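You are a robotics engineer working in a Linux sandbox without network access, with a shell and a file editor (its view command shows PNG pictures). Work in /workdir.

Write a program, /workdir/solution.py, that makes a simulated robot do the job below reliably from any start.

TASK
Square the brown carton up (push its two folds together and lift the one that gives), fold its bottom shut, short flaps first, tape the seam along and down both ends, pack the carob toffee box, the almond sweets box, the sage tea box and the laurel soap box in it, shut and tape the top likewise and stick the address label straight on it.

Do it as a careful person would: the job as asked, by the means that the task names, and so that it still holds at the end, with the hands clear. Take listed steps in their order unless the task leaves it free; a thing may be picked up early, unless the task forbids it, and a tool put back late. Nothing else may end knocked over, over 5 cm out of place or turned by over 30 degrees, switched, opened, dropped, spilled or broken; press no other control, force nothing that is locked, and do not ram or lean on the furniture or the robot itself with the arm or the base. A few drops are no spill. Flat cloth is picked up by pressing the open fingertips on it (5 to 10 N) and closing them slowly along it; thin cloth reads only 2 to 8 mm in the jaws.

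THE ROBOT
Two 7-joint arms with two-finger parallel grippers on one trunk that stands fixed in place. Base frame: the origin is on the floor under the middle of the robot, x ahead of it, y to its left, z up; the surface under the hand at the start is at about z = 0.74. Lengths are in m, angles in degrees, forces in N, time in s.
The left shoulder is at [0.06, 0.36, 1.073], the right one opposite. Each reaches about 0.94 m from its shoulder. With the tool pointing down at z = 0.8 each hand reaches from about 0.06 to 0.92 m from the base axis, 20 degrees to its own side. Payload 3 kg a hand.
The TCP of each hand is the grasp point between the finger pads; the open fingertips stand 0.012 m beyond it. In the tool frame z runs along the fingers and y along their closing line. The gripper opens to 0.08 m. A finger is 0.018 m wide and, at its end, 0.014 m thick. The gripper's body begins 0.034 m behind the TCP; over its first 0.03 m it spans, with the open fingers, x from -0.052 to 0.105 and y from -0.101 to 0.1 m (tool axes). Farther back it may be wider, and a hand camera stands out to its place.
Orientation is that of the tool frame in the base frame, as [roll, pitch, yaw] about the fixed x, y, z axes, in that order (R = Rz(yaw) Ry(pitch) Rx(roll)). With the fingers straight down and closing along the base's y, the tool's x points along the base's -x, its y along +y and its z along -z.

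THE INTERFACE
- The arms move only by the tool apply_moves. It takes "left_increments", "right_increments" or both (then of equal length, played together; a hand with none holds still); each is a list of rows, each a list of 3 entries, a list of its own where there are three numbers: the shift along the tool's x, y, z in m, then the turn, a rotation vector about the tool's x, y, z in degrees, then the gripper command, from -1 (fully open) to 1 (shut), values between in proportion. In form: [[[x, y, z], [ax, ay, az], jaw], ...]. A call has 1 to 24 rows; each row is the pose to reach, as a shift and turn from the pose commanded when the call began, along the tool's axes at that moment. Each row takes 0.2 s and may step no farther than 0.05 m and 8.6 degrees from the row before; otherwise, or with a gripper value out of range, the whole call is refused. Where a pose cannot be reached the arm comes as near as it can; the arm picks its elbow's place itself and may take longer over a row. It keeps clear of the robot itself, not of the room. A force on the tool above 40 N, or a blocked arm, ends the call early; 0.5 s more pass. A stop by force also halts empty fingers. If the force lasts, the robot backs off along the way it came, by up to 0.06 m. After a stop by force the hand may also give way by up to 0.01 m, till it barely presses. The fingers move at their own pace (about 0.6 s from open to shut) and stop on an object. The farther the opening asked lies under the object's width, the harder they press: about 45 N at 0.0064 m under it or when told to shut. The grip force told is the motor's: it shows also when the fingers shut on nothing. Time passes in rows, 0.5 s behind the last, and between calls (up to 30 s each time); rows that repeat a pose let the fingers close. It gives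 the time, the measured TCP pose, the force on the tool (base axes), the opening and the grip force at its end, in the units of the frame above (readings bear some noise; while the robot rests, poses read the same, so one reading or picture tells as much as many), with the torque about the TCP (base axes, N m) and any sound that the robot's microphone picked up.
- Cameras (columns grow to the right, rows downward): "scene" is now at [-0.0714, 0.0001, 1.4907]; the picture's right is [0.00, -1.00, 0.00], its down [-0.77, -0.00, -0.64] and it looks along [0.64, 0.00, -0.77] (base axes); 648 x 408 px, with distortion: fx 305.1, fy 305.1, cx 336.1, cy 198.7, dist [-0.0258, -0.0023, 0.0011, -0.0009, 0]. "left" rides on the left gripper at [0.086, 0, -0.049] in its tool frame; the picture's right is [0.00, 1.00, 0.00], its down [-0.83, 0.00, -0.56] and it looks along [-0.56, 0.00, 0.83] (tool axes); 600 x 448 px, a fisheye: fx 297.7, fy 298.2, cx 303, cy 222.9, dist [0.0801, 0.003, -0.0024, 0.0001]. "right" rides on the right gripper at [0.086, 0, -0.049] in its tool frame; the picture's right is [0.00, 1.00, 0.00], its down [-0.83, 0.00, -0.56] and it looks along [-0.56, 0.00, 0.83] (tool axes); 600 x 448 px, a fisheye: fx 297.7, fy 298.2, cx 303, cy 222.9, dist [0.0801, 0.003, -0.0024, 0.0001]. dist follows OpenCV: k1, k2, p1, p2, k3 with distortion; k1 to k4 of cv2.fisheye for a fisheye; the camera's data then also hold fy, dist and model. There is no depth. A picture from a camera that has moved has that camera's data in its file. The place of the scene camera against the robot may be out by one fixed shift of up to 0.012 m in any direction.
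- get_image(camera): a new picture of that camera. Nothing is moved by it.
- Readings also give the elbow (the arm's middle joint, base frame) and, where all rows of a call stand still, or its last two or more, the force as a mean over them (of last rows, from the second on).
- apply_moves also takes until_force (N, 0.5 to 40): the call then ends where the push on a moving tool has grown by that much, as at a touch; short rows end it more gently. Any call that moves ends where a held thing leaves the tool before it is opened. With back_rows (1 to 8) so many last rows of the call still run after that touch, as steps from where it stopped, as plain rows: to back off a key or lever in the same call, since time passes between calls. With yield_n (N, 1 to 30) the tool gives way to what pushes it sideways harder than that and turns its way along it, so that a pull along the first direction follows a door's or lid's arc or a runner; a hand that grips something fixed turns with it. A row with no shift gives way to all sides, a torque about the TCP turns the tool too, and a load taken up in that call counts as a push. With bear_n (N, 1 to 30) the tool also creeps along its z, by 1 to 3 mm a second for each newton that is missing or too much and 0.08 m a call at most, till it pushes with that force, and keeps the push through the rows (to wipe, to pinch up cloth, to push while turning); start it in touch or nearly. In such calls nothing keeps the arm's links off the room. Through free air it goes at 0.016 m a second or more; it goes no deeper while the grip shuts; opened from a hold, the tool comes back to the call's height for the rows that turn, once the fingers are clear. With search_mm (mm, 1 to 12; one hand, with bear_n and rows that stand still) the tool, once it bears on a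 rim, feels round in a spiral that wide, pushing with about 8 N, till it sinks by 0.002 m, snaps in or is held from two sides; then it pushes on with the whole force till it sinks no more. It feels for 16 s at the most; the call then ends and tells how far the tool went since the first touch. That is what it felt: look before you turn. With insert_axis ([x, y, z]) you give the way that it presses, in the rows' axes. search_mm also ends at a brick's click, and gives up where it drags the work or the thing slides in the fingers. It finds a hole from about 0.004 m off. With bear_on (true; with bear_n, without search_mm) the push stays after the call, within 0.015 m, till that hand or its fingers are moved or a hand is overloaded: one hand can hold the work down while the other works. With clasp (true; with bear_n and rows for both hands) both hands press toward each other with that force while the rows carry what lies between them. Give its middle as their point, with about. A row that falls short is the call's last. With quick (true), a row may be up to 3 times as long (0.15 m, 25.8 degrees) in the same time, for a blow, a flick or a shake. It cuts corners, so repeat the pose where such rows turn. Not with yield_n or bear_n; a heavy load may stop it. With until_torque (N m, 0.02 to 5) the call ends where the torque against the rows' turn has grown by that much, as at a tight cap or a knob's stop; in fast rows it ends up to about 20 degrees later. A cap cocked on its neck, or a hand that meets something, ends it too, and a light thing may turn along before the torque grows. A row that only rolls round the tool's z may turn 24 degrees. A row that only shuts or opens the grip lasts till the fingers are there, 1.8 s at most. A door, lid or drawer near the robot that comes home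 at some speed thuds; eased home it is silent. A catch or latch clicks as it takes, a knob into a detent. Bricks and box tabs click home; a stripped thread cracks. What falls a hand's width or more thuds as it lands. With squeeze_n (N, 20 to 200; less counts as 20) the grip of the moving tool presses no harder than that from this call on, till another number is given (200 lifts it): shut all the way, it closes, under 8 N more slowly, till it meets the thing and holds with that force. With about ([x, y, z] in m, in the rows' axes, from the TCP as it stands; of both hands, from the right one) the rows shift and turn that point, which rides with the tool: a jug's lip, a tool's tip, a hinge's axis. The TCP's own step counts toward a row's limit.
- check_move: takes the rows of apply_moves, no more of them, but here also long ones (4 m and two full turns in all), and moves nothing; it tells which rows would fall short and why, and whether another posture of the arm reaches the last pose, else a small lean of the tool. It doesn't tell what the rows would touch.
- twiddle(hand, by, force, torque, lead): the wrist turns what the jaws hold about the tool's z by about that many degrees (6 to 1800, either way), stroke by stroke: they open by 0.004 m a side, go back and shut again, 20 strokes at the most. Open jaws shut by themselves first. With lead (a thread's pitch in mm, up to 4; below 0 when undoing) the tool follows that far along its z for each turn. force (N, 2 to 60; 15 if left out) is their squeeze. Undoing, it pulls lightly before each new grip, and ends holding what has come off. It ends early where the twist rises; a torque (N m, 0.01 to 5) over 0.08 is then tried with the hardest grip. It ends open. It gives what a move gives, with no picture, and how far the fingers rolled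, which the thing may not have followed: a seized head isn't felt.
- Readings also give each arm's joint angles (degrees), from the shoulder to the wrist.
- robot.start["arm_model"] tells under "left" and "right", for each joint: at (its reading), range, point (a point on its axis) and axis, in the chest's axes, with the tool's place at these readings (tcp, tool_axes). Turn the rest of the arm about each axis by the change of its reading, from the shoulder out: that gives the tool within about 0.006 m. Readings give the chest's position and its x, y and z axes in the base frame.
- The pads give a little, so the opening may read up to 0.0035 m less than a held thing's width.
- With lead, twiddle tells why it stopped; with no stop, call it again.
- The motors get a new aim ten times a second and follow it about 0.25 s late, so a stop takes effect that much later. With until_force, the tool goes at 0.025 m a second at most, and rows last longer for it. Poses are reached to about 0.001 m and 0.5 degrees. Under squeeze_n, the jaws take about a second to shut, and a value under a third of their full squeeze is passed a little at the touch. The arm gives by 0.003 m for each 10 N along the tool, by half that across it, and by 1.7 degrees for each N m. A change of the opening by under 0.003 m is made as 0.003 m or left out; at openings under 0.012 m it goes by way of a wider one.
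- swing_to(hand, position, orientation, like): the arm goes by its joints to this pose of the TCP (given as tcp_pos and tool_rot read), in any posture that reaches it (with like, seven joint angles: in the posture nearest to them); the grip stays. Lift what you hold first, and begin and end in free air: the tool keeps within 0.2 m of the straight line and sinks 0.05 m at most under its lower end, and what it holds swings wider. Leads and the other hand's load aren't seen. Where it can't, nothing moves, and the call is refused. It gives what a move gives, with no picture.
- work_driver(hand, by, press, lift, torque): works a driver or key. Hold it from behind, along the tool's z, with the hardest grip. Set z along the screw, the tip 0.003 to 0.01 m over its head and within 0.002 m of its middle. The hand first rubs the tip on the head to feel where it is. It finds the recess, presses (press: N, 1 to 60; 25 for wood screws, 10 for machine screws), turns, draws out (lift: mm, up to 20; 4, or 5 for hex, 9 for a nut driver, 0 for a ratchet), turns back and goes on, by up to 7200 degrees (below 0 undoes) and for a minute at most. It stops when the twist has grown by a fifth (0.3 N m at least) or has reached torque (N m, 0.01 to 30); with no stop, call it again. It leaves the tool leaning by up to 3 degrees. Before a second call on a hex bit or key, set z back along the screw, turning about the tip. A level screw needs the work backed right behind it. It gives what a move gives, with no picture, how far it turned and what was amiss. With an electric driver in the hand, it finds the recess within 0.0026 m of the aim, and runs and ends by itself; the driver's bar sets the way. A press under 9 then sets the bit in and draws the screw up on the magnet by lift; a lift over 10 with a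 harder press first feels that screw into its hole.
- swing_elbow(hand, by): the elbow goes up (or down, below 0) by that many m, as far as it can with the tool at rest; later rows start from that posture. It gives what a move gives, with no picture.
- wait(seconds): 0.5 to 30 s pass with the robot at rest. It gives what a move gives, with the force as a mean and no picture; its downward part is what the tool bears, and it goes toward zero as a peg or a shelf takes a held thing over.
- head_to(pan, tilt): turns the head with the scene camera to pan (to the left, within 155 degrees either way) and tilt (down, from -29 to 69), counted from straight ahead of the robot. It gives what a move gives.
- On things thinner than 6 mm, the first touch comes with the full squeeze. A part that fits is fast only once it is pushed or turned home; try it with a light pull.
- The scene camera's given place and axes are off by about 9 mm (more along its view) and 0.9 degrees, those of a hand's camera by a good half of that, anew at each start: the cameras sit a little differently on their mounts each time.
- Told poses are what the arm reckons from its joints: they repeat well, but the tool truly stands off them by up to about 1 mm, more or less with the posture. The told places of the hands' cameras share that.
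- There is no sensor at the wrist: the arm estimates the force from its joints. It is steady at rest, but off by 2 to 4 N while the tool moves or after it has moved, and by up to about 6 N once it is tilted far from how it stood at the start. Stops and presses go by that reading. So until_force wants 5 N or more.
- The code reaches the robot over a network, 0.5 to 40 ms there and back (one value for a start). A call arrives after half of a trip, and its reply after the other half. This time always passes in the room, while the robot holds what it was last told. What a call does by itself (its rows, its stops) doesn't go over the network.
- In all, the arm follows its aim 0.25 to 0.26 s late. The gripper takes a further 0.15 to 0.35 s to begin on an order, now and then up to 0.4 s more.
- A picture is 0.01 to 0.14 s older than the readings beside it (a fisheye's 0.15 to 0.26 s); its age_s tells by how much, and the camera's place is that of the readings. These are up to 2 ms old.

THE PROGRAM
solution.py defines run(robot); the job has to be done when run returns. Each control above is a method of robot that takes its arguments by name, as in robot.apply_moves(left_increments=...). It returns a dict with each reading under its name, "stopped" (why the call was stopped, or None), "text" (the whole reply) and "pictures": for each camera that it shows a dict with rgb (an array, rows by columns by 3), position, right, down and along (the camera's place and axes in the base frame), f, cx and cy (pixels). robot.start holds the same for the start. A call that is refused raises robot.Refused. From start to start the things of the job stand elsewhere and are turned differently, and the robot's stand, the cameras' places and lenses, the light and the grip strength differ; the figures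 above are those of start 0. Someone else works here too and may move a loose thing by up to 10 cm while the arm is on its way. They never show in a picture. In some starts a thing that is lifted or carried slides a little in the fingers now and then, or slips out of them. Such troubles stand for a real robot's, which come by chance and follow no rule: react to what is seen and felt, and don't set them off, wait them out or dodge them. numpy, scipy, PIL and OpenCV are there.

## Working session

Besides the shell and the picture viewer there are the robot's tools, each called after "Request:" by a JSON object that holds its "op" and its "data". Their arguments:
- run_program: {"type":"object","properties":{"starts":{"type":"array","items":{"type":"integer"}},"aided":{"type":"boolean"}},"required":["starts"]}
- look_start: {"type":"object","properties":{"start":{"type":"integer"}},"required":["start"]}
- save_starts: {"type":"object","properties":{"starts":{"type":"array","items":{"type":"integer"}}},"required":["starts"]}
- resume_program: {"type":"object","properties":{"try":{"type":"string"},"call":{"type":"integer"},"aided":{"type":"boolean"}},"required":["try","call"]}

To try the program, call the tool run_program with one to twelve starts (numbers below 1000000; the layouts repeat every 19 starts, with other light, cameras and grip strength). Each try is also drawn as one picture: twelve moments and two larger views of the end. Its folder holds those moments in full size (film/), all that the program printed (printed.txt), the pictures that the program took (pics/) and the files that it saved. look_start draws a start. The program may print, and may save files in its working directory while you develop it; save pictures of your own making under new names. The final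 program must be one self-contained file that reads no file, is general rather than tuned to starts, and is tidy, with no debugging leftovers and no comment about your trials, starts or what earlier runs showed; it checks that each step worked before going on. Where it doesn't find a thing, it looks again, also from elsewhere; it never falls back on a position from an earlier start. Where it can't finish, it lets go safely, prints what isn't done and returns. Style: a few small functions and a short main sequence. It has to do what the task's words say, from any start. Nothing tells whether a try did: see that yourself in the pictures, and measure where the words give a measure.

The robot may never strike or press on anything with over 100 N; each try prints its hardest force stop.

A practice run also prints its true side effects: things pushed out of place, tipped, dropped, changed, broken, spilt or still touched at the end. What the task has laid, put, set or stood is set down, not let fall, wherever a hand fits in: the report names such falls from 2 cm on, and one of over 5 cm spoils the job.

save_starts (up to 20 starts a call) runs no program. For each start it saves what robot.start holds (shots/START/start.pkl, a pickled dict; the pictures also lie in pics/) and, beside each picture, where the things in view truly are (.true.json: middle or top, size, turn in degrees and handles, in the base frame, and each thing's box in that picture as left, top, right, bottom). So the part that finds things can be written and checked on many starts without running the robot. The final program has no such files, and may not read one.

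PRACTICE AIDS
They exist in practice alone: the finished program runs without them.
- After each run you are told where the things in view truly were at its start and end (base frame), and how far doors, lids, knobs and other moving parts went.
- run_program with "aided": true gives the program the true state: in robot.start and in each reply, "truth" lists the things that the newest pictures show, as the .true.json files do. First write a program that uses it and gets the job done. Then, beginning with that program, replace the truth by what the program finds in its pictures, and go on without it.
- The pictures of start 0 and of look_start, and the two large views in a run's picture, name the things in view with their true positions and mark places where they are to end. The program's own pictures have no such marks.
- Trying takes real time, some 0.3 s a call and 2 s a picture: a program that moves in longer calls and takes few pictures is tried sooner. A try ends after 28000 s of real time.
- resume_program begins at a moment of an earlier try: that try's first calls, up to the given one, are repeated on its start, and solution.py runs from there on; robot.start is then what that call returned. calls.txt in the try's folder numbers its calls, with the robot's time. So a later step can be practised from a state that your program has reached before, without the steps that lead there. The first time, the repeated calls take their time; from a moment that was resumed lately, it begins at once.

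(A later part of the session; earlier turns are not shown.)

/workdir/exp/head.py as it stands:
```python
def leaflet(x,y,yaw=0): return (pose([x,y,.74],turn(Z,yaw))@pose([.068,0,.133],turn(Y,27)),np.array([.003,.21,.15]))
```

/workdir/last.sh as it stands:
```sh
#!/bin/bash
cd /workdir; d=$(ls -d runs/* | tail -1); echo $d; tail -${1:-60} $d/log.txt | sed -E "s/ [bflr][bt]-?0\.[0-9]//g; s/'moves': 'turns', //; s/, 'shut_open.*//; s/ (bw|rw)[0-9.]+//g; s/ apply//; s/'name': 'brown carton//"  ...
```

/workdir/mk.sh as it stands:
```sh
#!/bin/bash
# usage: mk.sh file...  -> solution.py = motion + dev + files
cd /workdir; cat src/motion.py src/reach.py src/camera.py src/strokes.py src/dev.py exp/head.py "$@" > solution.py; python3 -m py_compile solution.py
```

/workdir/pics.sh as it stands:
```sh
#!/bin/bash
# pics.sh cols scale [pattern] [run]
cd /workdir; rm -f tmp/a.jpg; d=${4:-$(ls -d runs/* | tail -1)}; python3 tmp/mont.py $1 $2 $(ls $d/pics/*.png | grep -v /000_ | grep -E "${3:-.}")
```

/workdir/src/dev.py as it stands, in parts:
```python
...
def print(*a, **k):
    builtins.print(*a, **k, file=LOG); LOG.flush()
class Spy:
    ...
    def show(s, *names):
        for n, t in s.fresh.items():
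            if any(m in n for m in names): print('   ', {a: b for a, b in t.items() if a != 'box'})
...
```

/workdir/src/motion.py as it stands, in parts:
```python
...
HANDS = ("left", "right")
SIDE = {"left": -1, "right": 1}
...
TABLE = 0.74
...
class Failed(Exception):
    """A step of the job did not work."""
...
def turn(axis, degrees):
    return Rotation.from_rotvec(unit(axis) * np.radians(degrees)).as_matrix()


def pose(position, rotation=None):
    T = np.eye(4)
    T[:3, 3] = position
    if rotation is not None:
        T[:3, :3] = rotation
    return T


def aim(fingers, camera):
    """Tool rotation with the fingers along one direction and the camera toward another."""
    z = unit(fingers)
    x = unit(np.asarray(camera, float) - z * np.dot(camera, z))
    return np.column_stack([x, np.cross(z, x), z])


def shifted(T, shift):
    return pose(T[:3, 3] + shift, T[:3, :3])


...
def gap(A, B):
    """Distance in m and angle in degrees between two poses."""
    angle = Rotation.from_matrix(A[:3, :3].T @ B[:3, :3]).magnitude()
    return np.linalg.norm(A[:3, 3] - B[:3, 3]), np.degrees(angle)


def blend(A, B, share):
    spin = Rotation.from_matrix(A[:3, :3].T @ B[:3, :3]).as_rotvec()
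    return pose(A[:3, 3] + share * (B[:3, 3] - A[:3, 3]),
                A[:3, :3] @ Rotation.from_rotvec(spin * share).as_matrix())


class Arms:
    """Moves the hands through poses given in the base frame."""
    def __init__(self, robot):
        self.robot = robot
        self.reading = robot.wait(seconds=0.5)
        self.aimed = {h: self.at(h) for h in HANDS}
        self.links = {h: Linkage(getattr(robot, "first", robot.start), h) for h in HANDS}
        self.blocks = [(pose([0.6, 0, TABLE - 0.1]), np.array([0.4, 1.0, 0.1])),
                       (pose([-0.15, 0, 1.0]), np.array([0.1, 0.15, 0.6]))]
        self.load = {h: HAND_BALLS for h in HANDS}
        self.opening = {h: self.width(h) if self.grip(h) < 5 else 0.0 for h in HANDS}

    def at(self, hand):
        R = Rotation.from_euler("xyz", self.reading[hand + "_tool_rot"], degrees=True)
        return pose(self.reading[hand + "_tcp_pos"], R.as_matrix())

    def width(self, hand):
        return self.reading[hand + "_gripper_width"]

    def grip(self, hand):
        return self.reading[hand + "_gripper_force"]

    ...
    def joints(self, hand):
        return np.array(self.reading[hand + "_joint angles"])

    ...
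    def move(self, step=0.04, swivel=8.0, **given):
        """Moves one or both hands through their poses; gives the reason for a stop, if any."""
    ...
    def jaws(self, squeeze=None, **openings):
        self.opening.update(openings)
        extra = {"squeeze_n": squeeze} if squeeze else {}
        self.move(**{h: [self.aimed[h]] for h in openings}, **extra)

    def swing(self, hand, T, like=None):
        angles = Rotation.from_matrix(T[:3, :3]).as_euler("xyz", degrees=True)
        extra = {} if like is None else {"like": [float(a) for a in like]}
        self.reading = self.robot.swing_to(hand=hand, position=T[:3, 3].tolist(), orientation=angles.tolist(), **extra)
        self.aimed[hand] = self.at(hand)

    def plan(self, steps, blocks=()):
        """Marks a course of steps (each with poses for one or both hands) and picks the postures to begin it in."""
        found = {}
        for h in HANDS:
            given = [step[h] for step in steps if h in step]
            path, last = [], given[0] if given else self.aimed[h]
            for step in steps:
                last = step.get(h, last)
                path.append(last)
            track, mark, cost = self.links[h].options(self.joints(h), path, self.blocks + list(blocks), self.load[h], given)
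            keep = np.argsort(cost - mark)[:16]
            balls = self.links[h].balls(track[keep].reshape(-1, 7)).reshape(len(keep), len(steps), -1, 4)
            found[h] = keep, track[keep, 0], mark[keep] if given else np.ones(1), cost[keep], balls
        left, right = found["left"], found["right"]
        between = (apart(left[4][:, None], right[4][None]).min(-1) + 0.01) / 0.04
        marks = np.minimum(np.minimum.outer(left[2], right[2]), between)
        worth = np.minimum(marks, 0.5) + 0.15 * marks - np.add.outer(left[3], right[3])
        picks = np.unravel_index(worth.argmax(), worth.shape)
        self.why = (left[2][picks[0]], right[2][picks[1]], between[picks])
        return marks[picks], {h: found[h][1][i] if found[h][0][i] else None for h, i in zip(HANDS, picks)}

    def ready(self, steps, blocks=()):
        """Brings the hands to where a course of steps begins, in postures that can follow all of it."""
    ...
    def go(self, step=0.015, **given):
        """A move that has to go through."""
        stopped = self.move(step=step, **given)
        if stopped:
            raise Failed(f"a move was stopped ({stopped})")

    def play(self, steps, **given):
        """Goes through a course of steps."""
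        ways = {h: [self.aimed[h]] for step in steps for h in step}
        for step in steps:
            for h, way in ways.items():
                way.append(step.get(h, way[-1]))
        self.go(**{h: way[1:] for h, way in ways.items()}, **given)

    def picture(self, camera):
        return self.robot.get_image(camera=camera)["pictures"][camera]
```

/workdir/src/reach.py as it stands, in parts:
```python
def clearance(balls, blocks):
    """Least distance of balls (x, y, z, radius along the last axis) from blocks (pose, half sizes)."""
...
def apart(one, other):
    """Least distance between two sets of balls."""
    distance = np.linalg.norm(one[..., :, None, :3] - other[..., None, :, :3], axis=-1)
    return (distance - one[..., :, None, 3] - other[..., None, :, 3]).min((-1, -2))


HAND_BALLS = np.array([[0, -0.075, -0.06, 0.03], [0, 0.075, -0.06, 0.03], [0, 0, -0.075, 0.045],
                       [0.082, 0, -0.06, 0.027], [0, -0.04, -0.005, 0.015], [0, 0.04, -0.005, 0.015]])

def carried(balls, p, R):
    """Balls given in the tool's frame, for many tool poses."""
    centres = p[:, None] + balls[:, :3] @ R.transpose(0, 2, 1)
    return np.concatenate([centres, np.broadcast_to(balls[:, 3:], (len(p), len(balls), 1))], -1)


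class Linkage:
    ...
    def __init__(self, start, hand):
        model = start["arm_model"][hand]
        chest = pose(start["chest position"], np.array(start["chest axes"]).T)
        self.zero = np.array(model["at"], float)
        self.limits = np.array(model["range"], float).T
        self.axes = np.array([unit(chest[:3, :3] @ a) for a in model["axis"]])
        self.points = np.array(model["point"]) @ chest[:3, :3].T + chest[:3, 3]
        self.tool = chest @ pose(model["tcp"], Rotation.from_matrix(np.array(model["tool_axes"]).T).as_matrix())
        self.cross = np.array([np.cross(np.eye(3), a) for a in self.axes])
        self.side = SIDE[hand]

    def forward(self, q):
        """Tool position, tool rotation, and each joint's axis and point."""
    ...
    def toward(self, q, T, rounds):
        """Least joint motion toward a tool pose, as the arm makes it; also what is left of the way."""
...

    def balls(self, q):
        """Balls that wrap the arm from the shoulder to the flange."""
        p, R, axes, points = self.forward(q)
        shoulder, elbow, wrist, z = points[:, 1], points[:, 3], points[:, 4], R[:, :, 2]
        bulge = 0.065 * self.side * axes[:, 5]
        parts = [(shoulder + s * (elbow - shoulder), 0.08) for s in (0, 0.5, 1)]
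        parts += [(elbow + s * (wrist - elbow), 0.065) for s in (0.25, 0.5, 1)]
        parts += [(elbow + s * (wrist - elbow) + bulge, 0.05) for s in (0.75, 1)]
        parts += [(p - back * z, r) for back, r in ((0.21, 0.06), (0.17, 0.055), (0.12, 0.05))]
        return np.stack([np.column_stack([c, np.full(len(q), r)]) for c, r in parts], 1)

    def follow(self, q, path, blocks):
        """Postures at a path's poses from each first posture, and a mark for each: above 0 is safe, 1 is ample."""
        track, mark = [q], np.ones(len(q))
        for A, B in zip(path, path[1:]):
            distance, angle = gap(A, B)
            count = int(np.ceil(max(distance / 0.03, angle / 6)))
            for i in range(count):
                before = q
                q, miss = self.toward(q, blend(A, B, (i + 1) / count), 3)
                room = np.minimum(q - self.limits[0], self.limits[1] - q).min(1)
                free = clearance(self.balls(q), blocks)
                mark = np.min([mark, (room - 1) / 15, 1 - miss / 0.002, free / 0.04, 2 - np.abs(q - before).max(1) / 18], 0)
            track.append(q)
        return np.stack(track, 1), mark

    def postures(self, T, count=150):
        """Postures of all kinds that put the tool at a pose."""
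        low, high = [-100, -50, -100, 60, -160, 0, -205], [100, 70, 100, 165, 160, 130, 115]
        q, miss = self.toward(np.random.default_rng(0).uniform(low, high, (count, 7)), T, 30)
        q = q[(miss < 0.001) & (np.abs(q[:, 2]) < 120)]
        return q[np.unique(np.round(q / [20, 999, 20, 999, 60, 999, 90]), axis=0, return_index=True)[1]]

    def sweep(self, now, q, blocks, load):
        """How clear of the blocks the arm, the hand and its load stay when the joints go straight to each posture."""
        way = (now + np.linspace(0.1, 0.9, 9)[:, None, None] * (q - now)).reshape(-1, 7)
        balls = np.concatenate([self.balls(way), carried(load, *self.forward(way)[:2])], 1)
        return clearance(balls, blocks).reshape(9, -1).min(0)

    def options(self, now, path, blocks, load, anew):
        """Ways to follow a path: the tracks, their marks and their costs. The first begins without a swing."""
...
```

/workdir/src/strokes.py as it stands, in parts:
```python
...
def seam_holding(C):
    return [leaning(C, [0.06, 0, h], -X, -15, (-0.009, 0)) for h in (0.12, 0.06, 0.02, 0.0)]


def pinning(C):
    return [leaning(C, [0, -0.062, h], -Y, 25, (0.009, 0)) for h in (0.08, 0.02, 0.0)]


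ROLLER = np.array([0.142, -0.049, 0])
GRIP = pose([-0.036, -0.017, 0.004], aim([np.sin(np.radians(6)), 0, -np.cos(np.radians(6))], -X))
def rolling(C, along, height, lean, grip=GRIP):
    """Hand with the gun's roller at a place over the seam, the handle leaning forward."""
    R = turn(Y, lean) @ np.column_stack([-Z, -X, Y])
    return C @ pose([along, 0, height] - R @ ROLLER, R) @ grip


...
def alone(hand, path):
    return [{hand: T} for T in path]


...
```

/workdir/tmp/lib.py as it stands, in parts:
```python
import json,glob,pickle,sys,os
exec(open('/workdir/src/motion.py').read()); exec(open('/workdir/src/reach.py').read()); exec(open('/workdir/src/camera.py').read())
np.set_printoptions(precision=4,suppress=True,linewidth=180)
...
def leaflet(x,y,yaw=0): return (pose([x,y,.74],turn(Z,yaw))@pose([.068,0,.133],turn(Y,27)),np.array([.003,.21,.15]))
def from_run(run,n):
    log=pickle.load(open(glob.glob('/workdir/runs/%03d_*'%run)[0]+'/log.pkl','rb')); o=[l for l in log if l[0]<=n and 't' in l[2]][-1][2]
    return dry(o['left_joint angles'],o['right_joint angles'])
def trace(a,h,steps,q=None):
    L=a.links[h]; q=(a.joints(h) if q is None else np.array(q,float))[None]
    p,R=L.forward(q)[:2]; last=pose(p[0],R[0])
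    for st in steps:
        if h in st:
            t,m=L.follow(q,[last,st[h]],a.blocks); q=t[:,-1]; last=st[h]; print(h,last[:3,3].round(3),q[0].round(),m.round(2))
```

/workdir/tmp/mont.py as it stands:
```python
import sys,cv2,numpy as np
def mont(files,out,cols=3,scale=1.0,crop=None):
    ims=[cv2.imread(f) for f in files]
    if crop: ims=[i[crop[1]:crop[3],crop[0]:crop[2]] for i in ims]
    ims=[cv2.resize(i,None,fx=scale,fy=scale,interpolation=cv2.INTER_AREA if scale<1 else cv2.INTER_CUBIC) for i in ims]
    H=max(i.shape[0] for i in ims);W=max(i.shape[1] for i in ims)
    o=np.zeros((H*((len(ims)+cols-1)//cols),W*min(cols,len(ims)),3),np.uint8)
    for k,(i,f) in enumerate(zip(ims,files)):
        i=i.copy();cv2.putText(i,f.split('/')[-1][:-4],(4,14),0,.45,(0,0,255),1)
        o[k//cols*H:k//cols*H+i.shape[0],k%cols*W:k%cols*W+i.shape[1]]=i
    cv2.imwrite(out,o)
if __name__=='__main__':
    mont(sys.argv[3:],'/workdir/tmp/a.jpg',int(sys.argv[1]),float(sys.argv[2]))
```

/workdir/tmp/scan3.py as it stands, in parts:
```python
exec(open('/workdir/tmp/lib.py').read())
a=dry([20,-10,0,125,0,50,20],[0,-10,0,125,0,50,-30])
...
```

View /workdir/tmp/a.jpg

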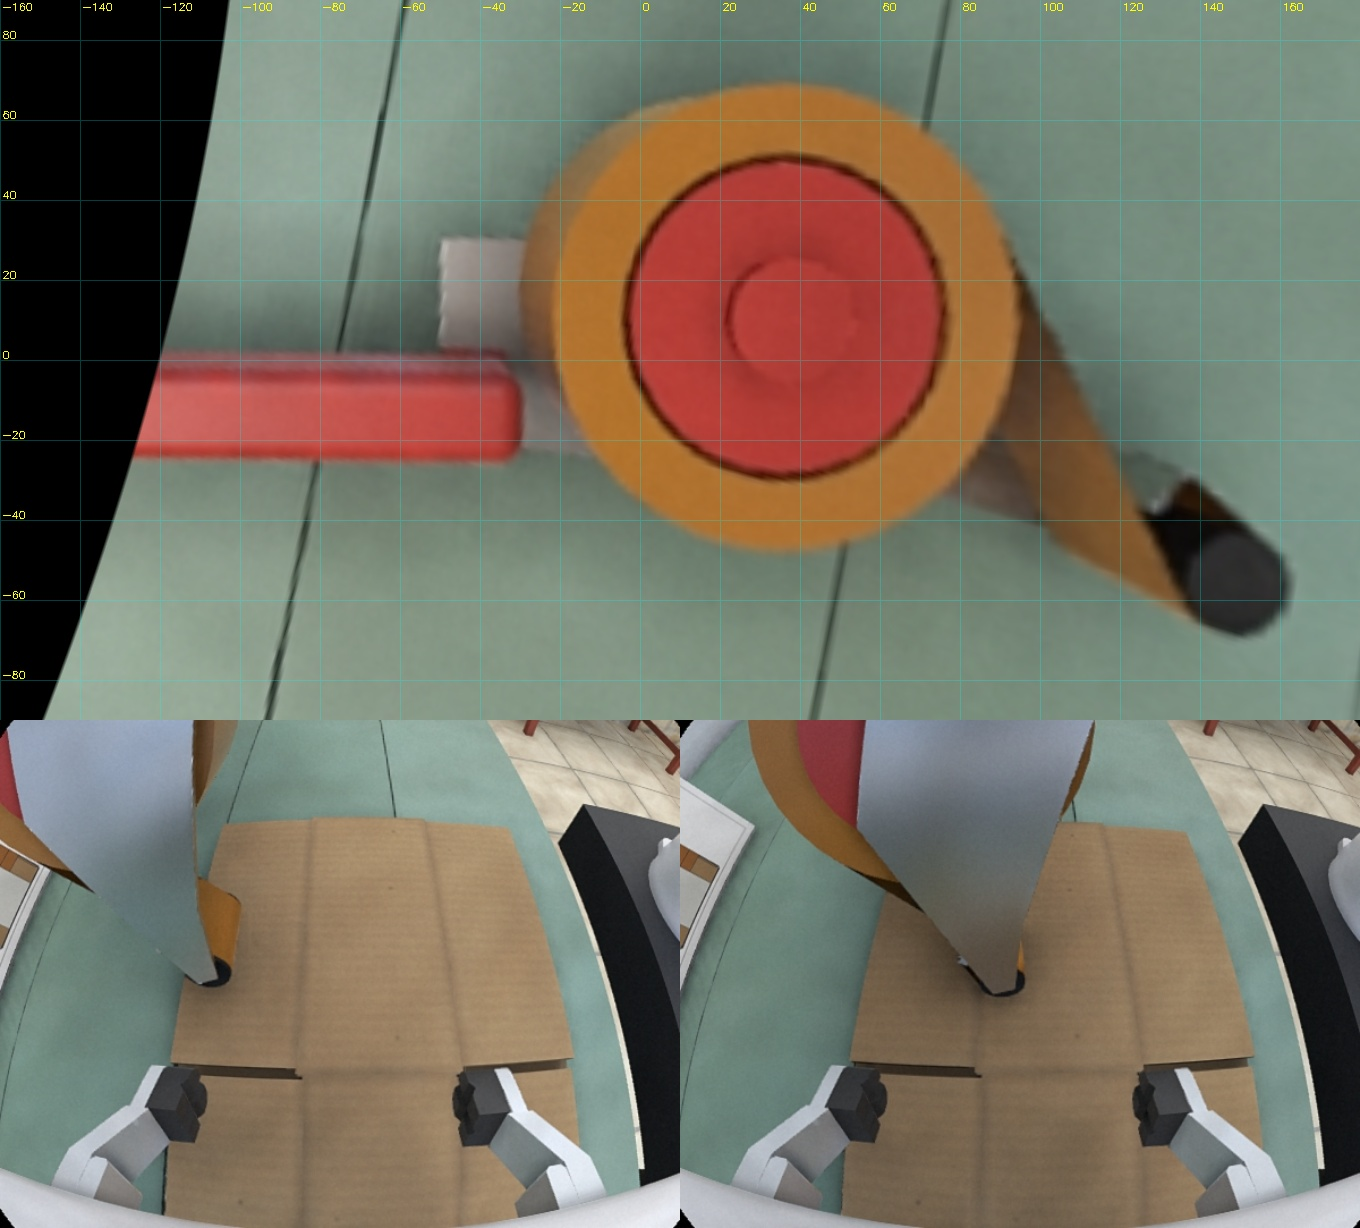

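```bash
cd /workdir && cat >> src/strokes.py <<'E'


def gun_balls(grip=GRIP):
    balls = np.array([[-0.12, -0.017, 0, 0.025], [0.037, 0.009, 0, 0.06], [0.135, -0.04, 0, 0.035]])
    balls[:, :3] = (balls[:, :3] - grip[:3, 3]) @ grip[:3, :3]
    return np.vstack([HAND_BALLS, balls])
E
cat > exp/e16.py <<'E'
def main(r):
    a=Arms(r); r.verbose=1
    a.blocks+=[leaflet(.712,-.2)]
    C=pose([.432,-.1275,.907],turn(Z,230))
    a.opening.update(left=.03,right=.045)
    a.go(right=shifted(a.aimed['right'],[.03,-.15,.05]),step=.04)
    T=pose([.44,-.52,1.0],aim(-Z,-X)); a.ready(alone('right',[T,shifted(T,-.2*Z)])); a.picture('right')
    g=r.truth['red tape gun']; T=pose(g['centre'],turn(Z,g['yaw']))@GRIP; r.show('gun')
    a.go(right=shifted(T,Z*.06),step=.03); a.go(right=T,step=.007)
    a.jaws(200,right=0); assert a.width('right')>.018
    a.go(right=shifted(T,Z*.05),step=.01); a.go(right=shifted(T,Z*.28),step=.03); r.show('gun')
    a.load['right']=gun_balls()
    P=lambda s,h,al:rolling(C,s,h,al)
    st=alone('left',seam_holding(C))+alone('right',[P(-.16,.06,0),P(-.135,-.04,0),P(-.116,-.04,0),P(-.116,.012,0),P(-.085,.012,10)])+alone('left',seam_holding(C)[1:2]+pinning(C))+alone('right',[P(0,.012,10),P(.1,.012,10),P(.116,.012,55),P(.116,-.045,55),P(.125,-.045,35),P(.15,.06,35)])
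    a.ready(st,[(shifted(C,-.06*Z),np.array([.11,.08,.11]))][:0])
    a.play(st[1:4],step=.01); a.picture('scene')
    a.play(st[4:6]); r.show('gun','left wall'); a.picture('right'); a.picture('scene'); a.picture('left')
E
./mk.sh exp/e16.py
```

```text
(no output)
```

Request:
{"op": "resume_program", "data": {"try": "037_start4", "call": 103, "aided": true}}

```text
start 4: the program ran to its end; ended at 248 s after 18 calls; force stops 0; side effects: pp carton back bottom is still touched; pp gun is still touched; pp carton front bottom is still touched; picture: runs/038_start4/film.png
truly, at the start (base frame, m): brown carton middle [0.405, -0.125, 0.742], turned -90.0 degrees; carob toffee box middle [0.296, 0.278, 0.756], turned 166.0 degrees; brown carton inside top [0.365, -0.125, 0.818], turned -90.0 degrees; almond sweets box middle [0.301, 0.123, 0.758], turned -172.0 degrees; sage tea box middle [0.426, 0.055, 0.76], turned -107.0 degrees; laurel soap box middle [0.419, 0.171, 0.755], turned 22.0 degrees; address label middle [0.535, 0.13, 0.815], turned -90.0 degrees; brown carton back top flap middle [0.489, -0.275, 0.751], turned to 0.0 degrees (shut 90.0, open 0.0); brown carton front top flap middle [0.489, -0.125, 0.742], turned to 0.0 degrees (shut 90.0, open 0.0); brown carton back wall middle [0.405, -0.275, 0.751], turned to 178.0 degrees (shut 90.0, open 0.0); brown carton left top flap middle [0.485, -0.1, 0.748], turned to 0.0 degrees (shut 90.0, open 0.0); brown carton left wall middle [0.405, -0.1, 0.748], turned to 2.0 degrees (shut 90.0, open 0.0); leaflet middle [0.809, -0.2, 0.873], turned -90.0 degrees; brown carton back bottom flap middle [0.321, -0.275, 0.751], turned to 0.0 degrees (shut 90.0, open 0.0); label feeder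 middle [0.561, 0.13, 0.777], turned -90.0 degrees; brown carton front bottom flap middle [0.321, -0.125, 0.742], turned to 0.0 degrees (shut 90.0, open 0.0)
truly, at the end (base frame, m): brown carton middle [0.354, -0.07, 0.861], turned -124.0 degrees; carob toffee box middle [0.296, 0.278, 0.756], turned 166.0 degrees; brown carton inside top [0.417, -0.113, 0.901], turned -124.0 degrees; almond sweets box middle [0.42, 0.371, 0.758], turned -180.0 degrees; sage tea box middle [0.52, 0.331, 0.76], turned 0.0 degrees; laurel soap box middle [0.62, 0.33, 0.755], turned 0.0 degrees; address label middle [0.535, 0.131, 0.815], turned -90.0 degrees; brown carton right bottom flap middle [0.381, -0.166, 0.904], turned to 88.8 degrees (shut 90.0, open 0.0); brown carton back bottom flap middle [0.45, -0.136, 0.916], turned to 76.3 degrees (shut 90.0, open 0.0); red tape gun middle [0.55, 0.014, 1.009], turned -139.0 degrees; brown carton right wall middle [0.359, -0.197, 0.861], turned to 89.8 degrees (shut 90.0, open 0.0); brown carton front bottom flap middle [0.375, -0.085, 0.935], turned to 43.1 degrees (shut 90.0, open 0.0); brown carton back wall middle [0.48, -0.157, 0.861], turned to 90.2 degrees (shut 90.0, open 0.0); brown carton left bottom flap middle [0.453, -0.061, 0.904], turned to 88.8 degrees (shut 90.0, open 0.0); brown carton right top flap middle [0.359, -0.197, 0.781], turned to 0.0 degrees (shut 90.0, open 0.0); brown carton left wall middle [0.475, -0.03, 0.861], turned to 89.8 degrees (shut 90.0, open 0.0)
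truly, parts that move: brown carton back top flap turns from 90 (shut) to 0 (open) degrees: 0 at the start, -0.3 to 6.5 on the way, 1.4 at the end; brown carton front top flap turns from 90 (shut) to 0 (open) degrees: 0 at the start, -1.4 to 4.6 on the way, 0.7 at the end; brown carton back wall turns from 90 (shut) to 0 (open) degrees: 178 at the start, 90.2 to 178 on the way, 90.2 at the end; brown carton left top flap turns from 90 (shut) to 0 (open) degrees: 0 at the start, 0 to 0 on the way, -0 at the end; brown carton left wall turns from 90 (shut) to 0 (open) degrees: 2 at the start, 2 to 89.8 on the way, 89.8 at the end; brown carton back bottom flap turns from 90 (shut) to 0 (open) degrees: 0 at the start, -45.7 to 90.3 on the way, 76.3 at the end; brown carton front bottom flap turns from 90 (shut) to 0 (open) degrees: 0 at the start, -45.7 to 90.3 on the way, 43.1 at the end; brown carton left bottom flap turns from 90 (shut) to 0 (open) degrees: 52.4 at the start, 52.4 to 92.5 on the way, 88.8 at the end
```

```bash
cd /workdir && W=220 ./last.sh 50; ./pics.sh 2 1
```

```text
runs/038_start4
#1 220s wait L[0.370 -0.080 1.029] F[0.5 0.0 -0.1] w12 R[0.496 -0.185 1.029] F[-0.2 -2.0 0.4] w12 bb46.4 fb42.3 lb86.5 lw89.8 rb86.7
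#2 221s R[0.525 -0.336 1.079] F[-2.4 -0.9 3.0] w45 bb46.4 fb42.3 lb86.5 lw89.8 rb86.7
ready [1.   1.   6.04] {'right': array([-18., -18.,  -5., 149.,  -2.,  49., -21.])}
#3 225s swing R[0.440 -0.520 1.000] F[-1.0 -0.2 0.9] w45 bb46.4 fb42.3 lb86.5 lw89.8 rb86.7
#4 226s R[0.440 -0.520 1.000] F[-0.8 -0.7 0.8] w45 bb46.4 fb42.3 lb86.5 lw89.8 rb86.7
#5 pic right bb46.4 fb42.3 lb86.5 lw89.8 rb86.7
    {'name': 'red tape gun', 'centre': [0.444, -0.506, 0.769], 'size': [0.307, 0.125, 0.058], 'yaw': 10.0, 'tilt': 0, 'foot_top_z': [0.74, 0.798], 'handles': [[0.355, -0.539, 0.769]]}
#6 228s R[0.412 -0.530 0.833] F[-0.6 -2.0 1.4] w45 bb46.4 fb42.3 lb86.5 lw89.8 rb86.7
#7 230s R[0.412 -0.530 0.773] F[0.3 -0.2 0.2] w45 bb46.4 fb42.3 lb86.5 lw89.8 rb86.7
#8 232s R[0.412 -0.529 0.773] F[-1.4 0.1 2.4] w22 bb46.4 fb42.3 lb86.5 lw89.8 rb86.7
#9 234s R[0.411 -0.530 0.822] F[-0.2 -1.3 -4.6] w22 bb46.4 fb42.3 lb86.5 lw89.8 rb86.7
#10 236s R[0.410 -0.529 1.054] F[-1.1 -1.5 -3.9] w22 bb46.4 fb42.3 lb86.5 lw89.8 rb86.7
    {'name': 'red tape gun', 'centre': [0.443, -0.506, 1.05], 'size': [0.307, 0.125, 0.058], 'yaw': 10.0, 'tilt': 0, 'foot_top_z': [1.02, 1.079], 'handles': [[0.353, -0.539, 1.05]]}
ready [0.99 1.   0.76] {'right': array([-23.,  52.,  63.,  82.,  36.,  95.,  74.])}
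#11 240s swing R[0.559 0.017 1.145] F[-2.9 -3.9 -3.7] w22 bb46.2 fb42.2 lb86.4 lw89.8 rb86.7
#12 243s L[0.397 -0.169 1.041] F[-1.0 0.7 1.6] w30 R[0.559 0.017 1.145] F[-2.7 -1.8 -2.3] w22 bb46.2 fb42.2 lb86.4 lw89.8 rb86.7
#13 246s L[0.399 -0.170 0.934] F[-0.1 3.4 27.8] w30 bb75.4 fb42.9 lb88.7 lw89.7 rb88.8
#14 pic scene bb75.4 fb42.9 lb88.7 lw89.7 rb88.8
#15 248s R[0.542 -0.002 1.045] F[-1.9 -2.2 -2.4] w22 bb76.3 fb43.1 lb88.8 lw89.8 rb88.8
    {'name': 'red tape gun', 'centre': [0.55, 0.014, 1.009], 'size': [0.307, 0.125, 0.058], 'yaw': -147.0, 'tilt': 90, 'foot_top_z': [0.855, 1.163], 'handles': [[0.539, 0.001, 1.102]]}
    { left wall', 'centre': [0.475, -0.03, 0.861], 'axis': [0.0, 0.0, 1.0], 'pivot': [0.535, -0.074, 0.861], 'now': 89.8
#16 pic right bb76.3 fb43.1 lb88.8 lw89.8 rb88.8
#17 pic scene bb76.3 fb43.1 lb88.8 lw89.8 rb88.8
#18 pic left bb76.3 fb43.1 lb88.8 lw89.8 rb88.8
END 18
```

View /workdir/tmp/a.jpg

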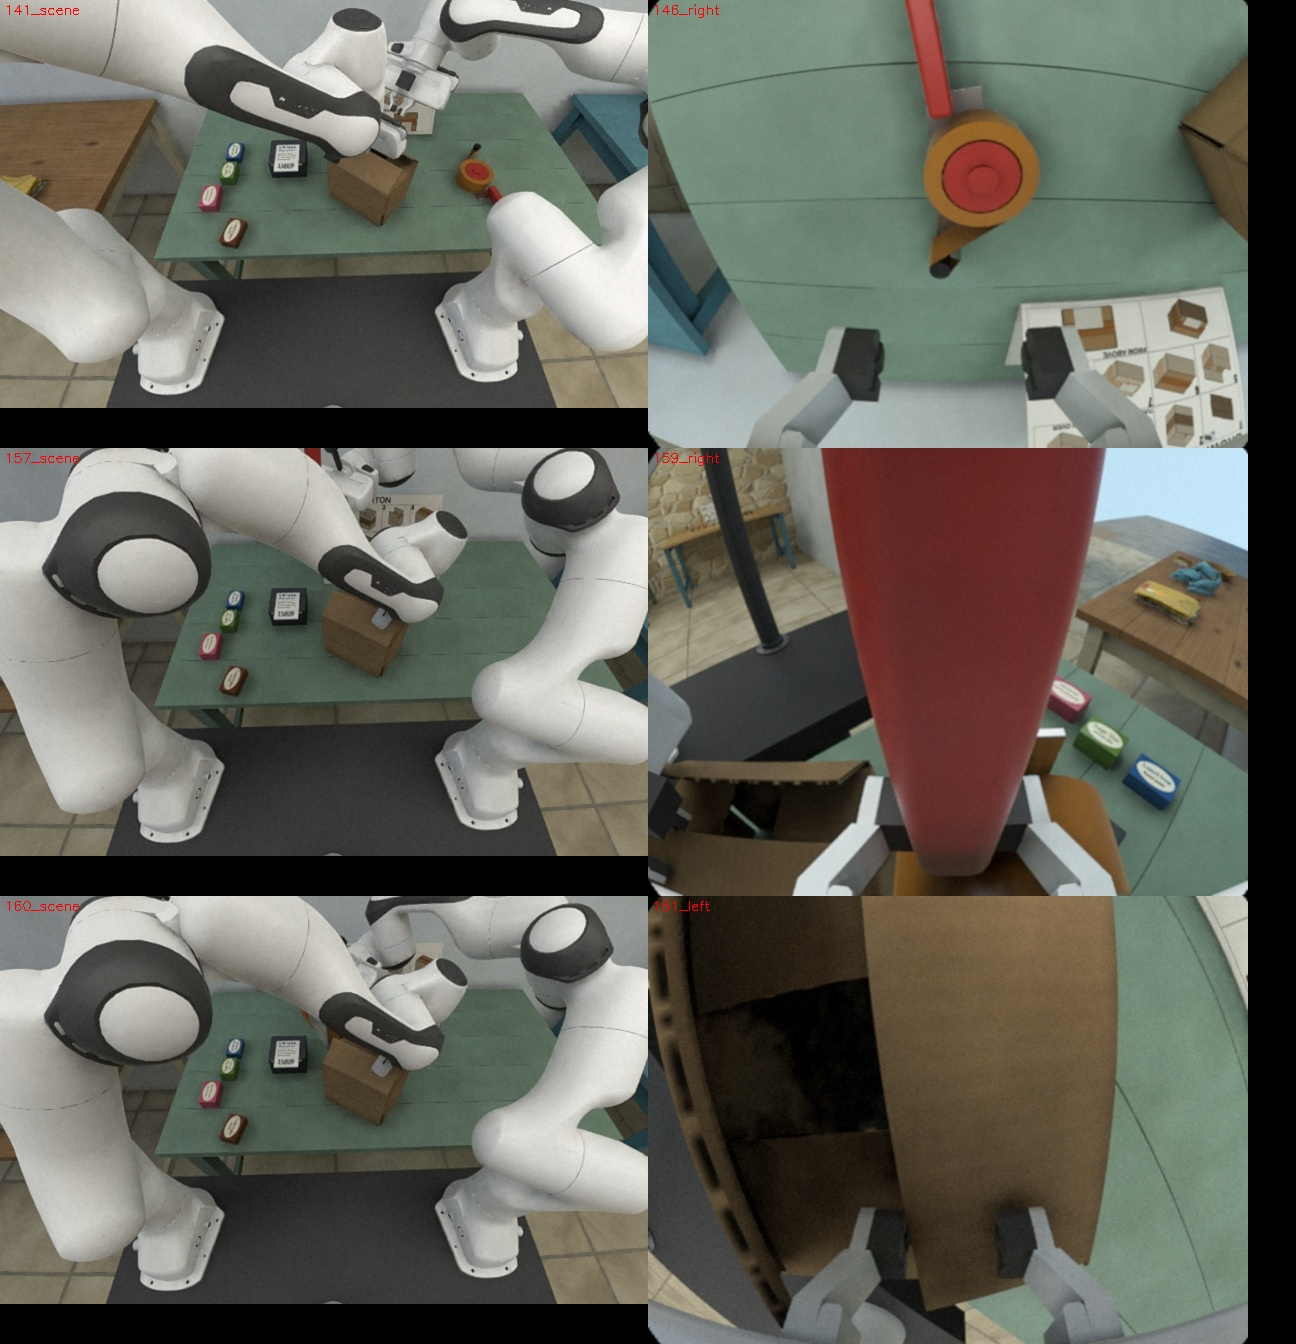

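```bash
cd /workdir
cat > exp/e16.py <<'E'
def main(r):
    a=Arms(r); r.verbose=1
    C=pose([.432,-.1275,.907],turn(Z,230))
    a.jaws(left=.064)
    P=lambda s,h,al:rolling(C,s,h,al)
    a.play(alone('left',seam_holding(C)[1:]),step=.01); r.show('left wall')
    a.go(right=P(-.135,-.04,0)); r.show('gun')
    a.move(right=P(-.105,-.04,0),until_force=5,step=.002); r.show('gun','left wall')
    print((np.linalg.inv(C)@a.at('right')@np.linalg.inv(GRIP))@np.r_[ROLLER,1])
    a.picture('left')
E
./mk.sh exp/e16.py
```

```text
(no output)
```

Request:
{"op": "resume_program", "data": {"try": "038_start4", "call": 115, "aided": true}}

```text
start 4: the program ran to its end; ended at 256 s after 7 calls; force stops 0; side effects: pp carton back bottom is still touched; pp carton front bottom is still touched; pp gun is still touched; picture: runs/039_start4/film.png
truly, at the start (base frame, m): brown carton middle [0.405, -0.125, 0.742], turned -90.0 degrees; carob toffee box middle [0.296, 0.278, 0.756], turned 166.0 degrees; brown carton inside top [0.365, -0.125, 0.818], turned -90.0 degrees; almond sweets box middle [0.301, 0.123, 0.758], turned -172.0 degrees; sage tea box middle [0.426, 0.055, 0.76], turned -107.0 degrees; laurel soap box middle [0.419, 0.171, 0.755], turned 22.0 degrees; address label middle [0.535, 0.13, 0.815], turned -90.0 degrees; brown carton back top flap middle [0.489, -0.275, 0.751], turned to 0.0 degrees (shut 90.0, open 0.0); brown carton front top flap middle [0.489, -0.125, 0.742], turned to 0.0 degrees (shut 90.0, open 0.0); brown carton back wall middle [0.405, -0.275, 0.751], turned to 178.0 degrees (shut 90.0, open 0.0); brown carton left top flap middle [0.485, -0.1, 0.748], turned to 0.0 degrees (shut 90.0, open 0.0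); brown carton left wall middle [0.405, -0.1, 0.748], turned to 2.0 degrees (shut 90.0, open 0.0); leaflet middle [0.809, -0.2, 0.873], turned -90.0 degrees; brown carton back bottom flap middle [0.321, -0.275, 0.751], turned to 0.0 degrees (shut 90.0, open 0.0); label feeder middle [0.561, 0.13, 0.777], turned -90.0 degrees; brown carton front bottom flap middle [0.321, -0.125, 0.742], turned to 0.0 degrees (shut 90.0, open 0.0)
truly, at the end (base frame, m): brown carton middle [0.36, -0.079, 0.861], turned -122.0 degrees; carob toffee box middle [0.296, 0.278, 0.756], turned 166.0 degrees; brown carton inside top [0.426, -0.119, 0.901], turned -122.0 degrees; almond sweets box middle [0.42, 0.371, 0.758], turned -180.0 degrees; sage tea box middle [0.52, 0.331, 0.76], turned 0.0 degrees; laurel soap box middle [0.62, 0.33, 0.755], turned 0.0 degrees; address label middle [0.535, 0.131, 0.815], turned -90.0 degrees; brown carton right bottom flap middle [0.391, -0.177, 0.904], turned to 89.5 degrees (shut 90.0, open 0.0); brown carton back bottom flap middle [0.455, -0.145, 0.911], turned to 83.5 degrees (shut 90.0, open 0.0); red tape gun middle [0.549, -0.006, 1.007], turned -38.0 degrees; brown carton front bottom flap middle [0.393, -0.099, 0.911], turned to 84.7 degrees (shut 90.0, open 0.0); brown carton right wall middle [0.37, -0.208, 0.861], turned to 87.5 degrees (shut 90.0, open 0.0); brown carton back wall middle [0.487, -0.165, 0.861], turned to 92.5 degrees (shut 90.0, open 0.0); brown carton left bottom flap middle [0.456, -0.067, 0.904], turned to 89.6 degrees (shut 90.0, open 0.0); brown carton right top flap middle [0.37, -0.208, 0.782], turned to 0.0 degrees (shut 90.0, open 0.0); brown carton left wall middle [0.478, -0.036, 0.861], turned to 87.5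 degrees (shut 90.0, open 0.0)
truly, parts that move: brown carton back top flap turns from 90 (shut) to 0 (open) degrees: 0 at the start, 0 to 1.6 on the way, 1.6 at the end; brown carton front top flap turns from 90 (shut) to 0 (open) degrees: 0 at the start, 0 to 1 on the way, 0.2 at the end; brown carton back wall turns from 90 (shut) to 0 (open) degrees: 178 at the start, 89.9 to 178 on the way, 92.5 at the end; brown carton left top flap turns from 90 (shut) to 0 (open) degrees: 0 at the start, 0 to 0 on the way, -0 at the end; brown carton left wall turns from 90 (shut) to 0 (open) degrees: 2 at the start, 2 to 87.5 on the way, 87.5 at the end; brown carton back bottom flap turns from 90 (shut) to 0 (open) degrees: 0 at the start, 0 to 87.8 on the way, 83.5 at the end; brown carton front bottom flap turns from 90 (shut) to 0 (open) degrees: 0 at the start, 0 to 88.2 on the way, 84.7 at the end; brown carton right bottom flap turns from 90 (shut) to 0 (open) degrees: 86.7 at the start, 86.7 to 89.6 on the way, 89.5 at the end
```

```bash
cd /workdir && W=260 ./last.sh 50; ./pics.sh 2 1 left
```

```text
runs/039_start4
#1 240s wait L[0.398 -0.169 1.041] F[-1.1 1.5 1.4] w30 R[0.411 -0.529 1.053] F[-0.4 1.2 -4.4] w22 bb46.4 bt1.4 fb42.3 lb86.5 rb86.7
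#2 241s L[0.398 -0.170 1.040] F[-1.0 0.8 1.8] w64 bb46.4 bt1.4 fb42.3 lb86.5 rb86.7
#3 245s L[0.398 -0.170 0.925] F[0.7 0.9 11.1] w63 bb86.5 bt1.4 fb86.8 lb89.5 rb89.5
#4 250s R[0.496 -0.186 1.047] F[-2.5 -3.7 -1.1] w22 bb87.5 bt1.3 fb87.9 ft1.0 lb89.5 rb89.6 the left wrist leant on something, up to 11 N
#5 253s R[0.543 -0.001 1.044] F[-2.9 -3.0 -1.9] w22 bb87.8 bt1.5 fb88.2 lb89.6 rb89.6
    {'name': 'red tape gun', 'centre': [0.56, 0.006, 1.007], 'size': [0.307, 0.125, 0.058], 'yaw': -40.0, 'tilt': 72, 'foot_top_z': [0.852, 1.162], 'handles': [[0.527, 0.012, 1.096]]}
#6 256s R[0.532 -0.014 1.045] F[-2.3 -0.6 -2.7] w22 bb83.5 bt1.6 fb84.7 lb89.6 rb89.5 stopped in row 11 (right hand): the force on the tool changed by as much as was asked; the commanded pose now lies on the row's li
    {'name': 'red tape gun', 'centre': [0.55, -0.006, 1.007], 'size': [0.307, 0.125, 0.058], 'yaw': -38.0, 'tilt': 72, 'foot_top_z': [0.852, 1.163], 'handles': [[0.516, -0.002, 1.096]]}
[-0.121  -0.0008 -0.0406  1.    ]
#7 pic left bb83.5 fb84.7 lb89.6 lw87.5 rb89.5
END 7
```

```bash
cd /workdir && tail -22 runs/038_start4/calls.txt | cut -c1-150; head -3 runs/038_start4/calls.txt | cut -c1-300
```

```text
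100 216.4 s apply_moves
101 216.4 s get_image
102 218.8 s apply_moves
103 218.8 s get_image
104 219.8 s wait
105 221.3 s apply_moves
106 225.4 s swing_to
107 226.2 s apply_moves
108 226.2 s get_image
109 227.9 s apply_moves
110 230.2 s apply_moves
111 232.0 s apply_moves
112 233.8 s apply_moves
113 235.9 s apply_moves
114 239.7 s swing_to
115 242.6 s apply_moves
116 245.9 s apply_moves
117 245.9 s get_image
118 248.0 s apply_moves
119 248.1 s get_image
120 248.1 s get_image
121 248.1 s get_image
1 1.0 s wait
2 5.0 s apply_moves
3 7.3 s apply_moves
```

```bash
cd /workdir
python3 - <<'E'
s=open('/workdir/src/reach.py').read()
a=s.index('HAND_BALLS ='); b=s.index('def carried')
s=s[:a]+'''HAND_BALLS = np.array([[0, y, -0.058, 0.03] for y in (-0.072, -0.025, 0.025, 0.072)]
                      + [[0, -0.072, -0.085, 0.03], [0, 0.072, -0.085, 0.03], [0, -0.07, -0.13, 0.028],
                         [-0.032, 0, -0.061, 0.025], [0.094, 0, -0.064, 0.023], [0, -0.03, -0.008, 0.02], [0, 0.03, -0.008, 0.02]])
ROOM = [(pose([0.6, 0, TABLE - 0.1]), np.array([0.4, 1.0, 0.1])), (pose([-0.15, 0, 1.0]), np.array([0.1, 0.15, 0.6]))]


'''+s[b:]
s=s.replace("        self.side = SIDE[hand]\n","        self.side = SIDE[hand]\n        self.load = HAND_BALLS\n")
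a=s.index('    def balls(self, q)')
s=s[:a]+'''    def balls(self, q):
        """Balls that wrap the arm (the first 11), the hand and its load."""
        p, R, axes, points = self.forward(q.reshape(-1, 7))
        shoulder, elbow, wrist, z = points[:, 1], points[:, 3], points[:, 4], R[:, :, 2]
        bulge = 0.065 * self.side * axes[:, 5]
        parts = [(shoulder + s * (elbow - shoulder), 0.08) for s in (0, 0.5, 1)]
        parts += [(elbow + s * (wrist - elbow), 0.065) for s in (0.25, 0.5, 1)]
        parts += [(elbow + s * (wrist - elbow) + bulge, 0.05) for s in (0.75, 1)]
        parts += [(p - back * z, r) for back, r in ((0.24, 0.052), (0.185, 0.05), (0.13, 0.047))]
        arm = np.stack([np.column_stack([c, np.full(len(p), r)]) for c, r in parts], 1)
        return np.concatenate([arm, carried(self.load, p, R)], 1).reshape(*q.shape[:-1], -1, 4)

    def clear(self, q, blocks):
        """Mark for the room left around postures: above 0 is safe, 1 is ample."""
        balls = self.balls(q)
        return np.minimum(clearance(balls[..., :11, :], ROOM + blocks) / 0.04, clearance(balls[..., 11:, :], blocks) / 0.02)

    def follow(self, q, path, blocks):
        """Postures at a path's poses from each first posture, and a mark for each."""
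        track, mark = [q], np.ones(len(q))
        for A, B in zip(path, path[1:]):
            distance, angle = gap(A, B)
            count = int(np.ceil(max(distance / 0.03, angle / 6)))
            for i in range(count):
                before = q
                q, miss = self.toward(q, blend(A, B, (i + 1) / count), 3)
                room = np.minimum(q - self.limits[0], self.limits[1] - q).min(1)
                mark = np.min([mark, (room - 1) / 15, 1 - miss / 0.002, self.clear(q, blocks), 2 - np.abs(q - before).max(1) / 18], 0)
            track.append(q)
        return np.stack(track, 1), mark

    def postures(self, T, count=150):
        """Postures of all kinds that put the tool at a pose."""
        low, high = [-100, -50, -100, 60, -160, 0, -205], [100, 70, 100, 165, 160, 130, 115]
        q, miss = self.toward(np.random.default_rng(0).uniform(low, high, (count, 7)), T, 30)
        q = q[(miss < 0.001) & (np.abs(q[:, 2]) < 120)]
        return q[np.unique(np.round(q / [20, 999, 20, 999, 60, 999, 90]), axis=0, return_index=True)[1]]

    def swings(self, now, q):
        """The joints' straight ways to postures, and a mark for how well the tool keeps to its own straight way."""
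        shares = np.linspace(0, 1, 11)[:, None]
        ways = now + shares * (q - now)[:, None]
        p = self.forward(ways.reshape(-1, 7))[0].reshape(len(q), -1, 3)
        stray = np.linalg.norm(p - p[:, :1] - shares * (p[:, -1:] - p[:, :1]), axis=-1).max(1)
        sink = p[:, [0, -1], 2].min(1) - p[..., 2].min(1)
        return ways, np.minimum((0.2 - stray) / 0.04, (0.05 - sink) / 0.02)

    def options(self, now, path, blocks, passed, anew):
        """Ways to the start of a path and tracks along it, with marks and costs. The first is the one with no swing."""
        p, R = self.forward(now[None])[:2]
        ways, marks = self.follow(now[None], [blend(pose(p[0], R[0]), path[0], k / 10) for k in range(11)], blocks)
        costs = np.zeros(1)
        q = self.postures(path[0]) if anew else []
        if len(q):
            swung, kept = self.swings(now, q)
            ways, marks = np.vstack([ways, swung]), np.r_[marks, kept]
            costs = np.r_[costs, 0.12 + 0.0003 * np.abs(q - now).sum(1)]
        tracks, followed = self.follow(ways[:, -1], path, blocks)
        marks = np.min([marks, followed, self.clear(ways[:, 1:], blocks + passed).min(1)], 0)
        elbows = self.forward(tracks.reshape(-1, 7))[3][:, 3, 2].reshape(len(tracks), -1)
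        return ways, tracks, marks, costs + 0.001 * np.abs(tracks[:, 0, 2]) + 3 * np.maximum(0, 1.22 - elbows.min(1))
'''
open('/workdir/src/reach.py','w').write(s)
s=open('/workdir/src/motion.py').read()
a=s.index('        self.blocks = [(pose'); b=s.index('        self.opening = {h: self.width')
s=s[:a]+"        self.blocks = {}\n"+s[b:]
a=s.index('    def plan('); b=s.index('    def go(')
s=s[:a]+'''    def plan(self, steps, touched=()):
        """Marks a course of steps (each with poses for one or both hands); gives the hands' first postures, in order."""
        blocks = [b for name, b in self.blocks.items() if name not in touched]
        passed = [b for name, b in self.blocks.items() if name in touched]
        found = {}
        for h, link in self.links.items():
            given = [step[h] for step in steps if h in step]
            path = [given[0] if given else self.aimed[h]]
            for step in steps:
                path.append(step.get(h, path[-1]))
            ways, tracks, marks, costs = link.options(self.joints(h), path[1:], blocks, passed, given)
            keep = np.argsort(costs - np.minimum(marks, 0.6))[:12]
            found[h] = dict(keep=keep, first=tracks[keep, 0], ways=link.balls(ways[keep]), tracks=link.balls(tracks[keep]),
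                            marks=marks[keep] if given else np.ones(1), costs=costs[keep])
        left, right = found["left"], found["right"]
        lw, rw = left["ways"][:, None], right["ways"][None]
        orders = [np.minimum(apart(lw[:, :, 1:], rw[:, :, :1]), apart(lw[:, :, -1:], rw[:, :, 1:])).min(-1),
                  np.minimum(apart(lw[:, :, :1], rw[:, :, 1:]), apart(lw[:, :, 1:], rw[:, :, -1:])).min(-1)]
        between = (np.minimum(apart(left["tracks"][:, None], right["tracks"][None]).min(-1), np.max(orders, 0) - 0.01) + 0.01) / 0.04
        marks = np.minimum(np.minimum.outer(left["marks"], right["marks"]), between)
        worth = np.minimum(marks, 0.5) + 0.15 * marks - np.add.outer(left["costs"], right["costs"]) - 2 * (marks < 0.05)
        i, j = np.unravel_index(worth.argmax(), worth.shape)
        self.why = (left["marks"][i], right["marks"][j], between[i, j])
        firsts = [(h, found[h]["first"][k] if found[h]["keep"][k] else None) for h, k in zip(HANDS, (i, j))]
        return marks[i, j], firsts if orders[0][i, j] >= orders[1][i, j] else firsts[::-1]

    def ready(self, steps, touched=()):
        """Brings the hands to where a course of steps begins, in postures that can follow all of it."""
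        starts = {h: step[h] for step in steps[::-1] for h in step}
        for attempt in range(4):
            mark, firsts = self.plan(steps, touched)
            print("ready", np.round(self.why, 2), [(h, q if q is None else q.round()) for h, q in firsts])
            if mark > 0 and all(self.enter(h, starts[h], q) for h, q in firsts if h in starts):
                return
            self.withdraw(attempt)
        raise Failed("the arms find no way to their next place")

    def enter(self, hand, T, posture):
        try:
            if posture is not None:
                self.swing(hand, T, posture)
        except self.robot.Refused:
            return False
        if max(gap(self.aimed[hand], T)[0], 0) > 0.001 or gap(self.aimed[hand], T)[1] > 0.5:
            self.go(**{hand: T}, step=0.045)
        return True

    def withdraw(self, variant=0):
        """Both hands go up and out to their own sides."""
        ways = {}
        for h in HANDS:
            here = self.aimed[h]
            high = max(here[2, 3], 1.12 + 0.03 * variant)
            side = [0.5 - 0.04 * (variant % 2), -SIDE[h] * (0.32 - 0.05 * variant), high]
            ways[h] = [shifted(here, (high - here[2, 3]) * Z), pose(side, here[:3, :3])]
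        self.move(**ways, step=0.045)

'''+s[b:]
open('/workdir/src/motion.py','w').write(s)
s=open('/workdir/tmp/lib.py').read()
s=s.replace("L.follow(q,[last,st[h]],a.blocks)","L.follow(q,[last,st[h]],list(a.blocks.values()))")
open('/workdir/tmp/lib.py','w').write(s)
E
cat > exp/head.py <<'E'
def leaflet(x,y,yaw=0): return (pose([x,y,.74],turn(Z,yaw))@pose([.068,0,.133],turn(Y,27)),np.array([.003,.21,.15]))
def start4(a,C=None,top=.06):
    a.blocks.update(leaflet=leaflet(.712,-.2),feeder=(pose([.561,.13,.777]),np.array([.06,.06,.038])))
    if C is not None: a.blocks['carton']=(shifted(C,Z*((top+TABLE-C[2,3])/2)),np.array([.104,.079,(top+C[2,3]-TABLE)/2]))
def taping(C):
    P=lambda s,h,al:rolling(C,s,h,al)
    return alone('left',seam_holding(C))+alone('right',[P(-.16,.1,0),P(-.135,-.04,0),P(-.116,-.04,0),P(-.116,.012,0),P(-.085,.012,10)])+alone('left',seam_holding(C)[1:2]+pinning(C))+alone('right',[P(0,.012,10),P(.1,.012,10),P(.116,.012,55),P(.116,-.045,55),P(.125,-.045,35),P(.15,.06,35)])
E
cat > tmp/t.py <<'E'
exec(open('/workdir/tmp/lib.py').read()); exec(open('/workdir/exp/head.py').read())
import time
a=from_run(38,10)
C=pose([.432,-.1275,.907],turn(Z,230)); start4(a,C); a.links['right'].load=gun_balls()
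t=time.time(); print(a.plan(taping(C),['carton']),np.round(a.why,2),time.time()-t)
st=taping(C); last={'left':st[0]['left'],'right':st[4]['right']}
for s in st:
    last.update(s); b=[carried(a.links[h].load,last[h][None,:3,3],last[h][None,:3,:3]) for h in HANDS]; print(list(s),apart(*b).round(3),end='; ')
E
python3 tmp/t.py
```

```text
(np.float64(0.12137040937666949), [('left', None), ('right', array([ 154.8038,  -53.0791, -110.9324,   80.2042,   33.6496,   94.6512,   79.0764]))]) [0.99 0.58 0.12] 0.7406847476959229
['left'] [0.081]; ['left'] [0.1]; ['left'] [0.092]; ['left'] [0.091]; ['right'] [0.091]; ['right'] [0.054]; ['right'] [0.041]; ['right'] [0.072]; ['right'] [0.024]; ['left'] [0.004]; ['left'] [0.011]; ['left'] [0.015]; ['left'] [0.023]; ['right'] [-0.005]; ['right'] [0.008]; ['right'] [0.039]; ['right'] [0.038]; ['right'] [0.016]; ['right'] [0.047]; 
```

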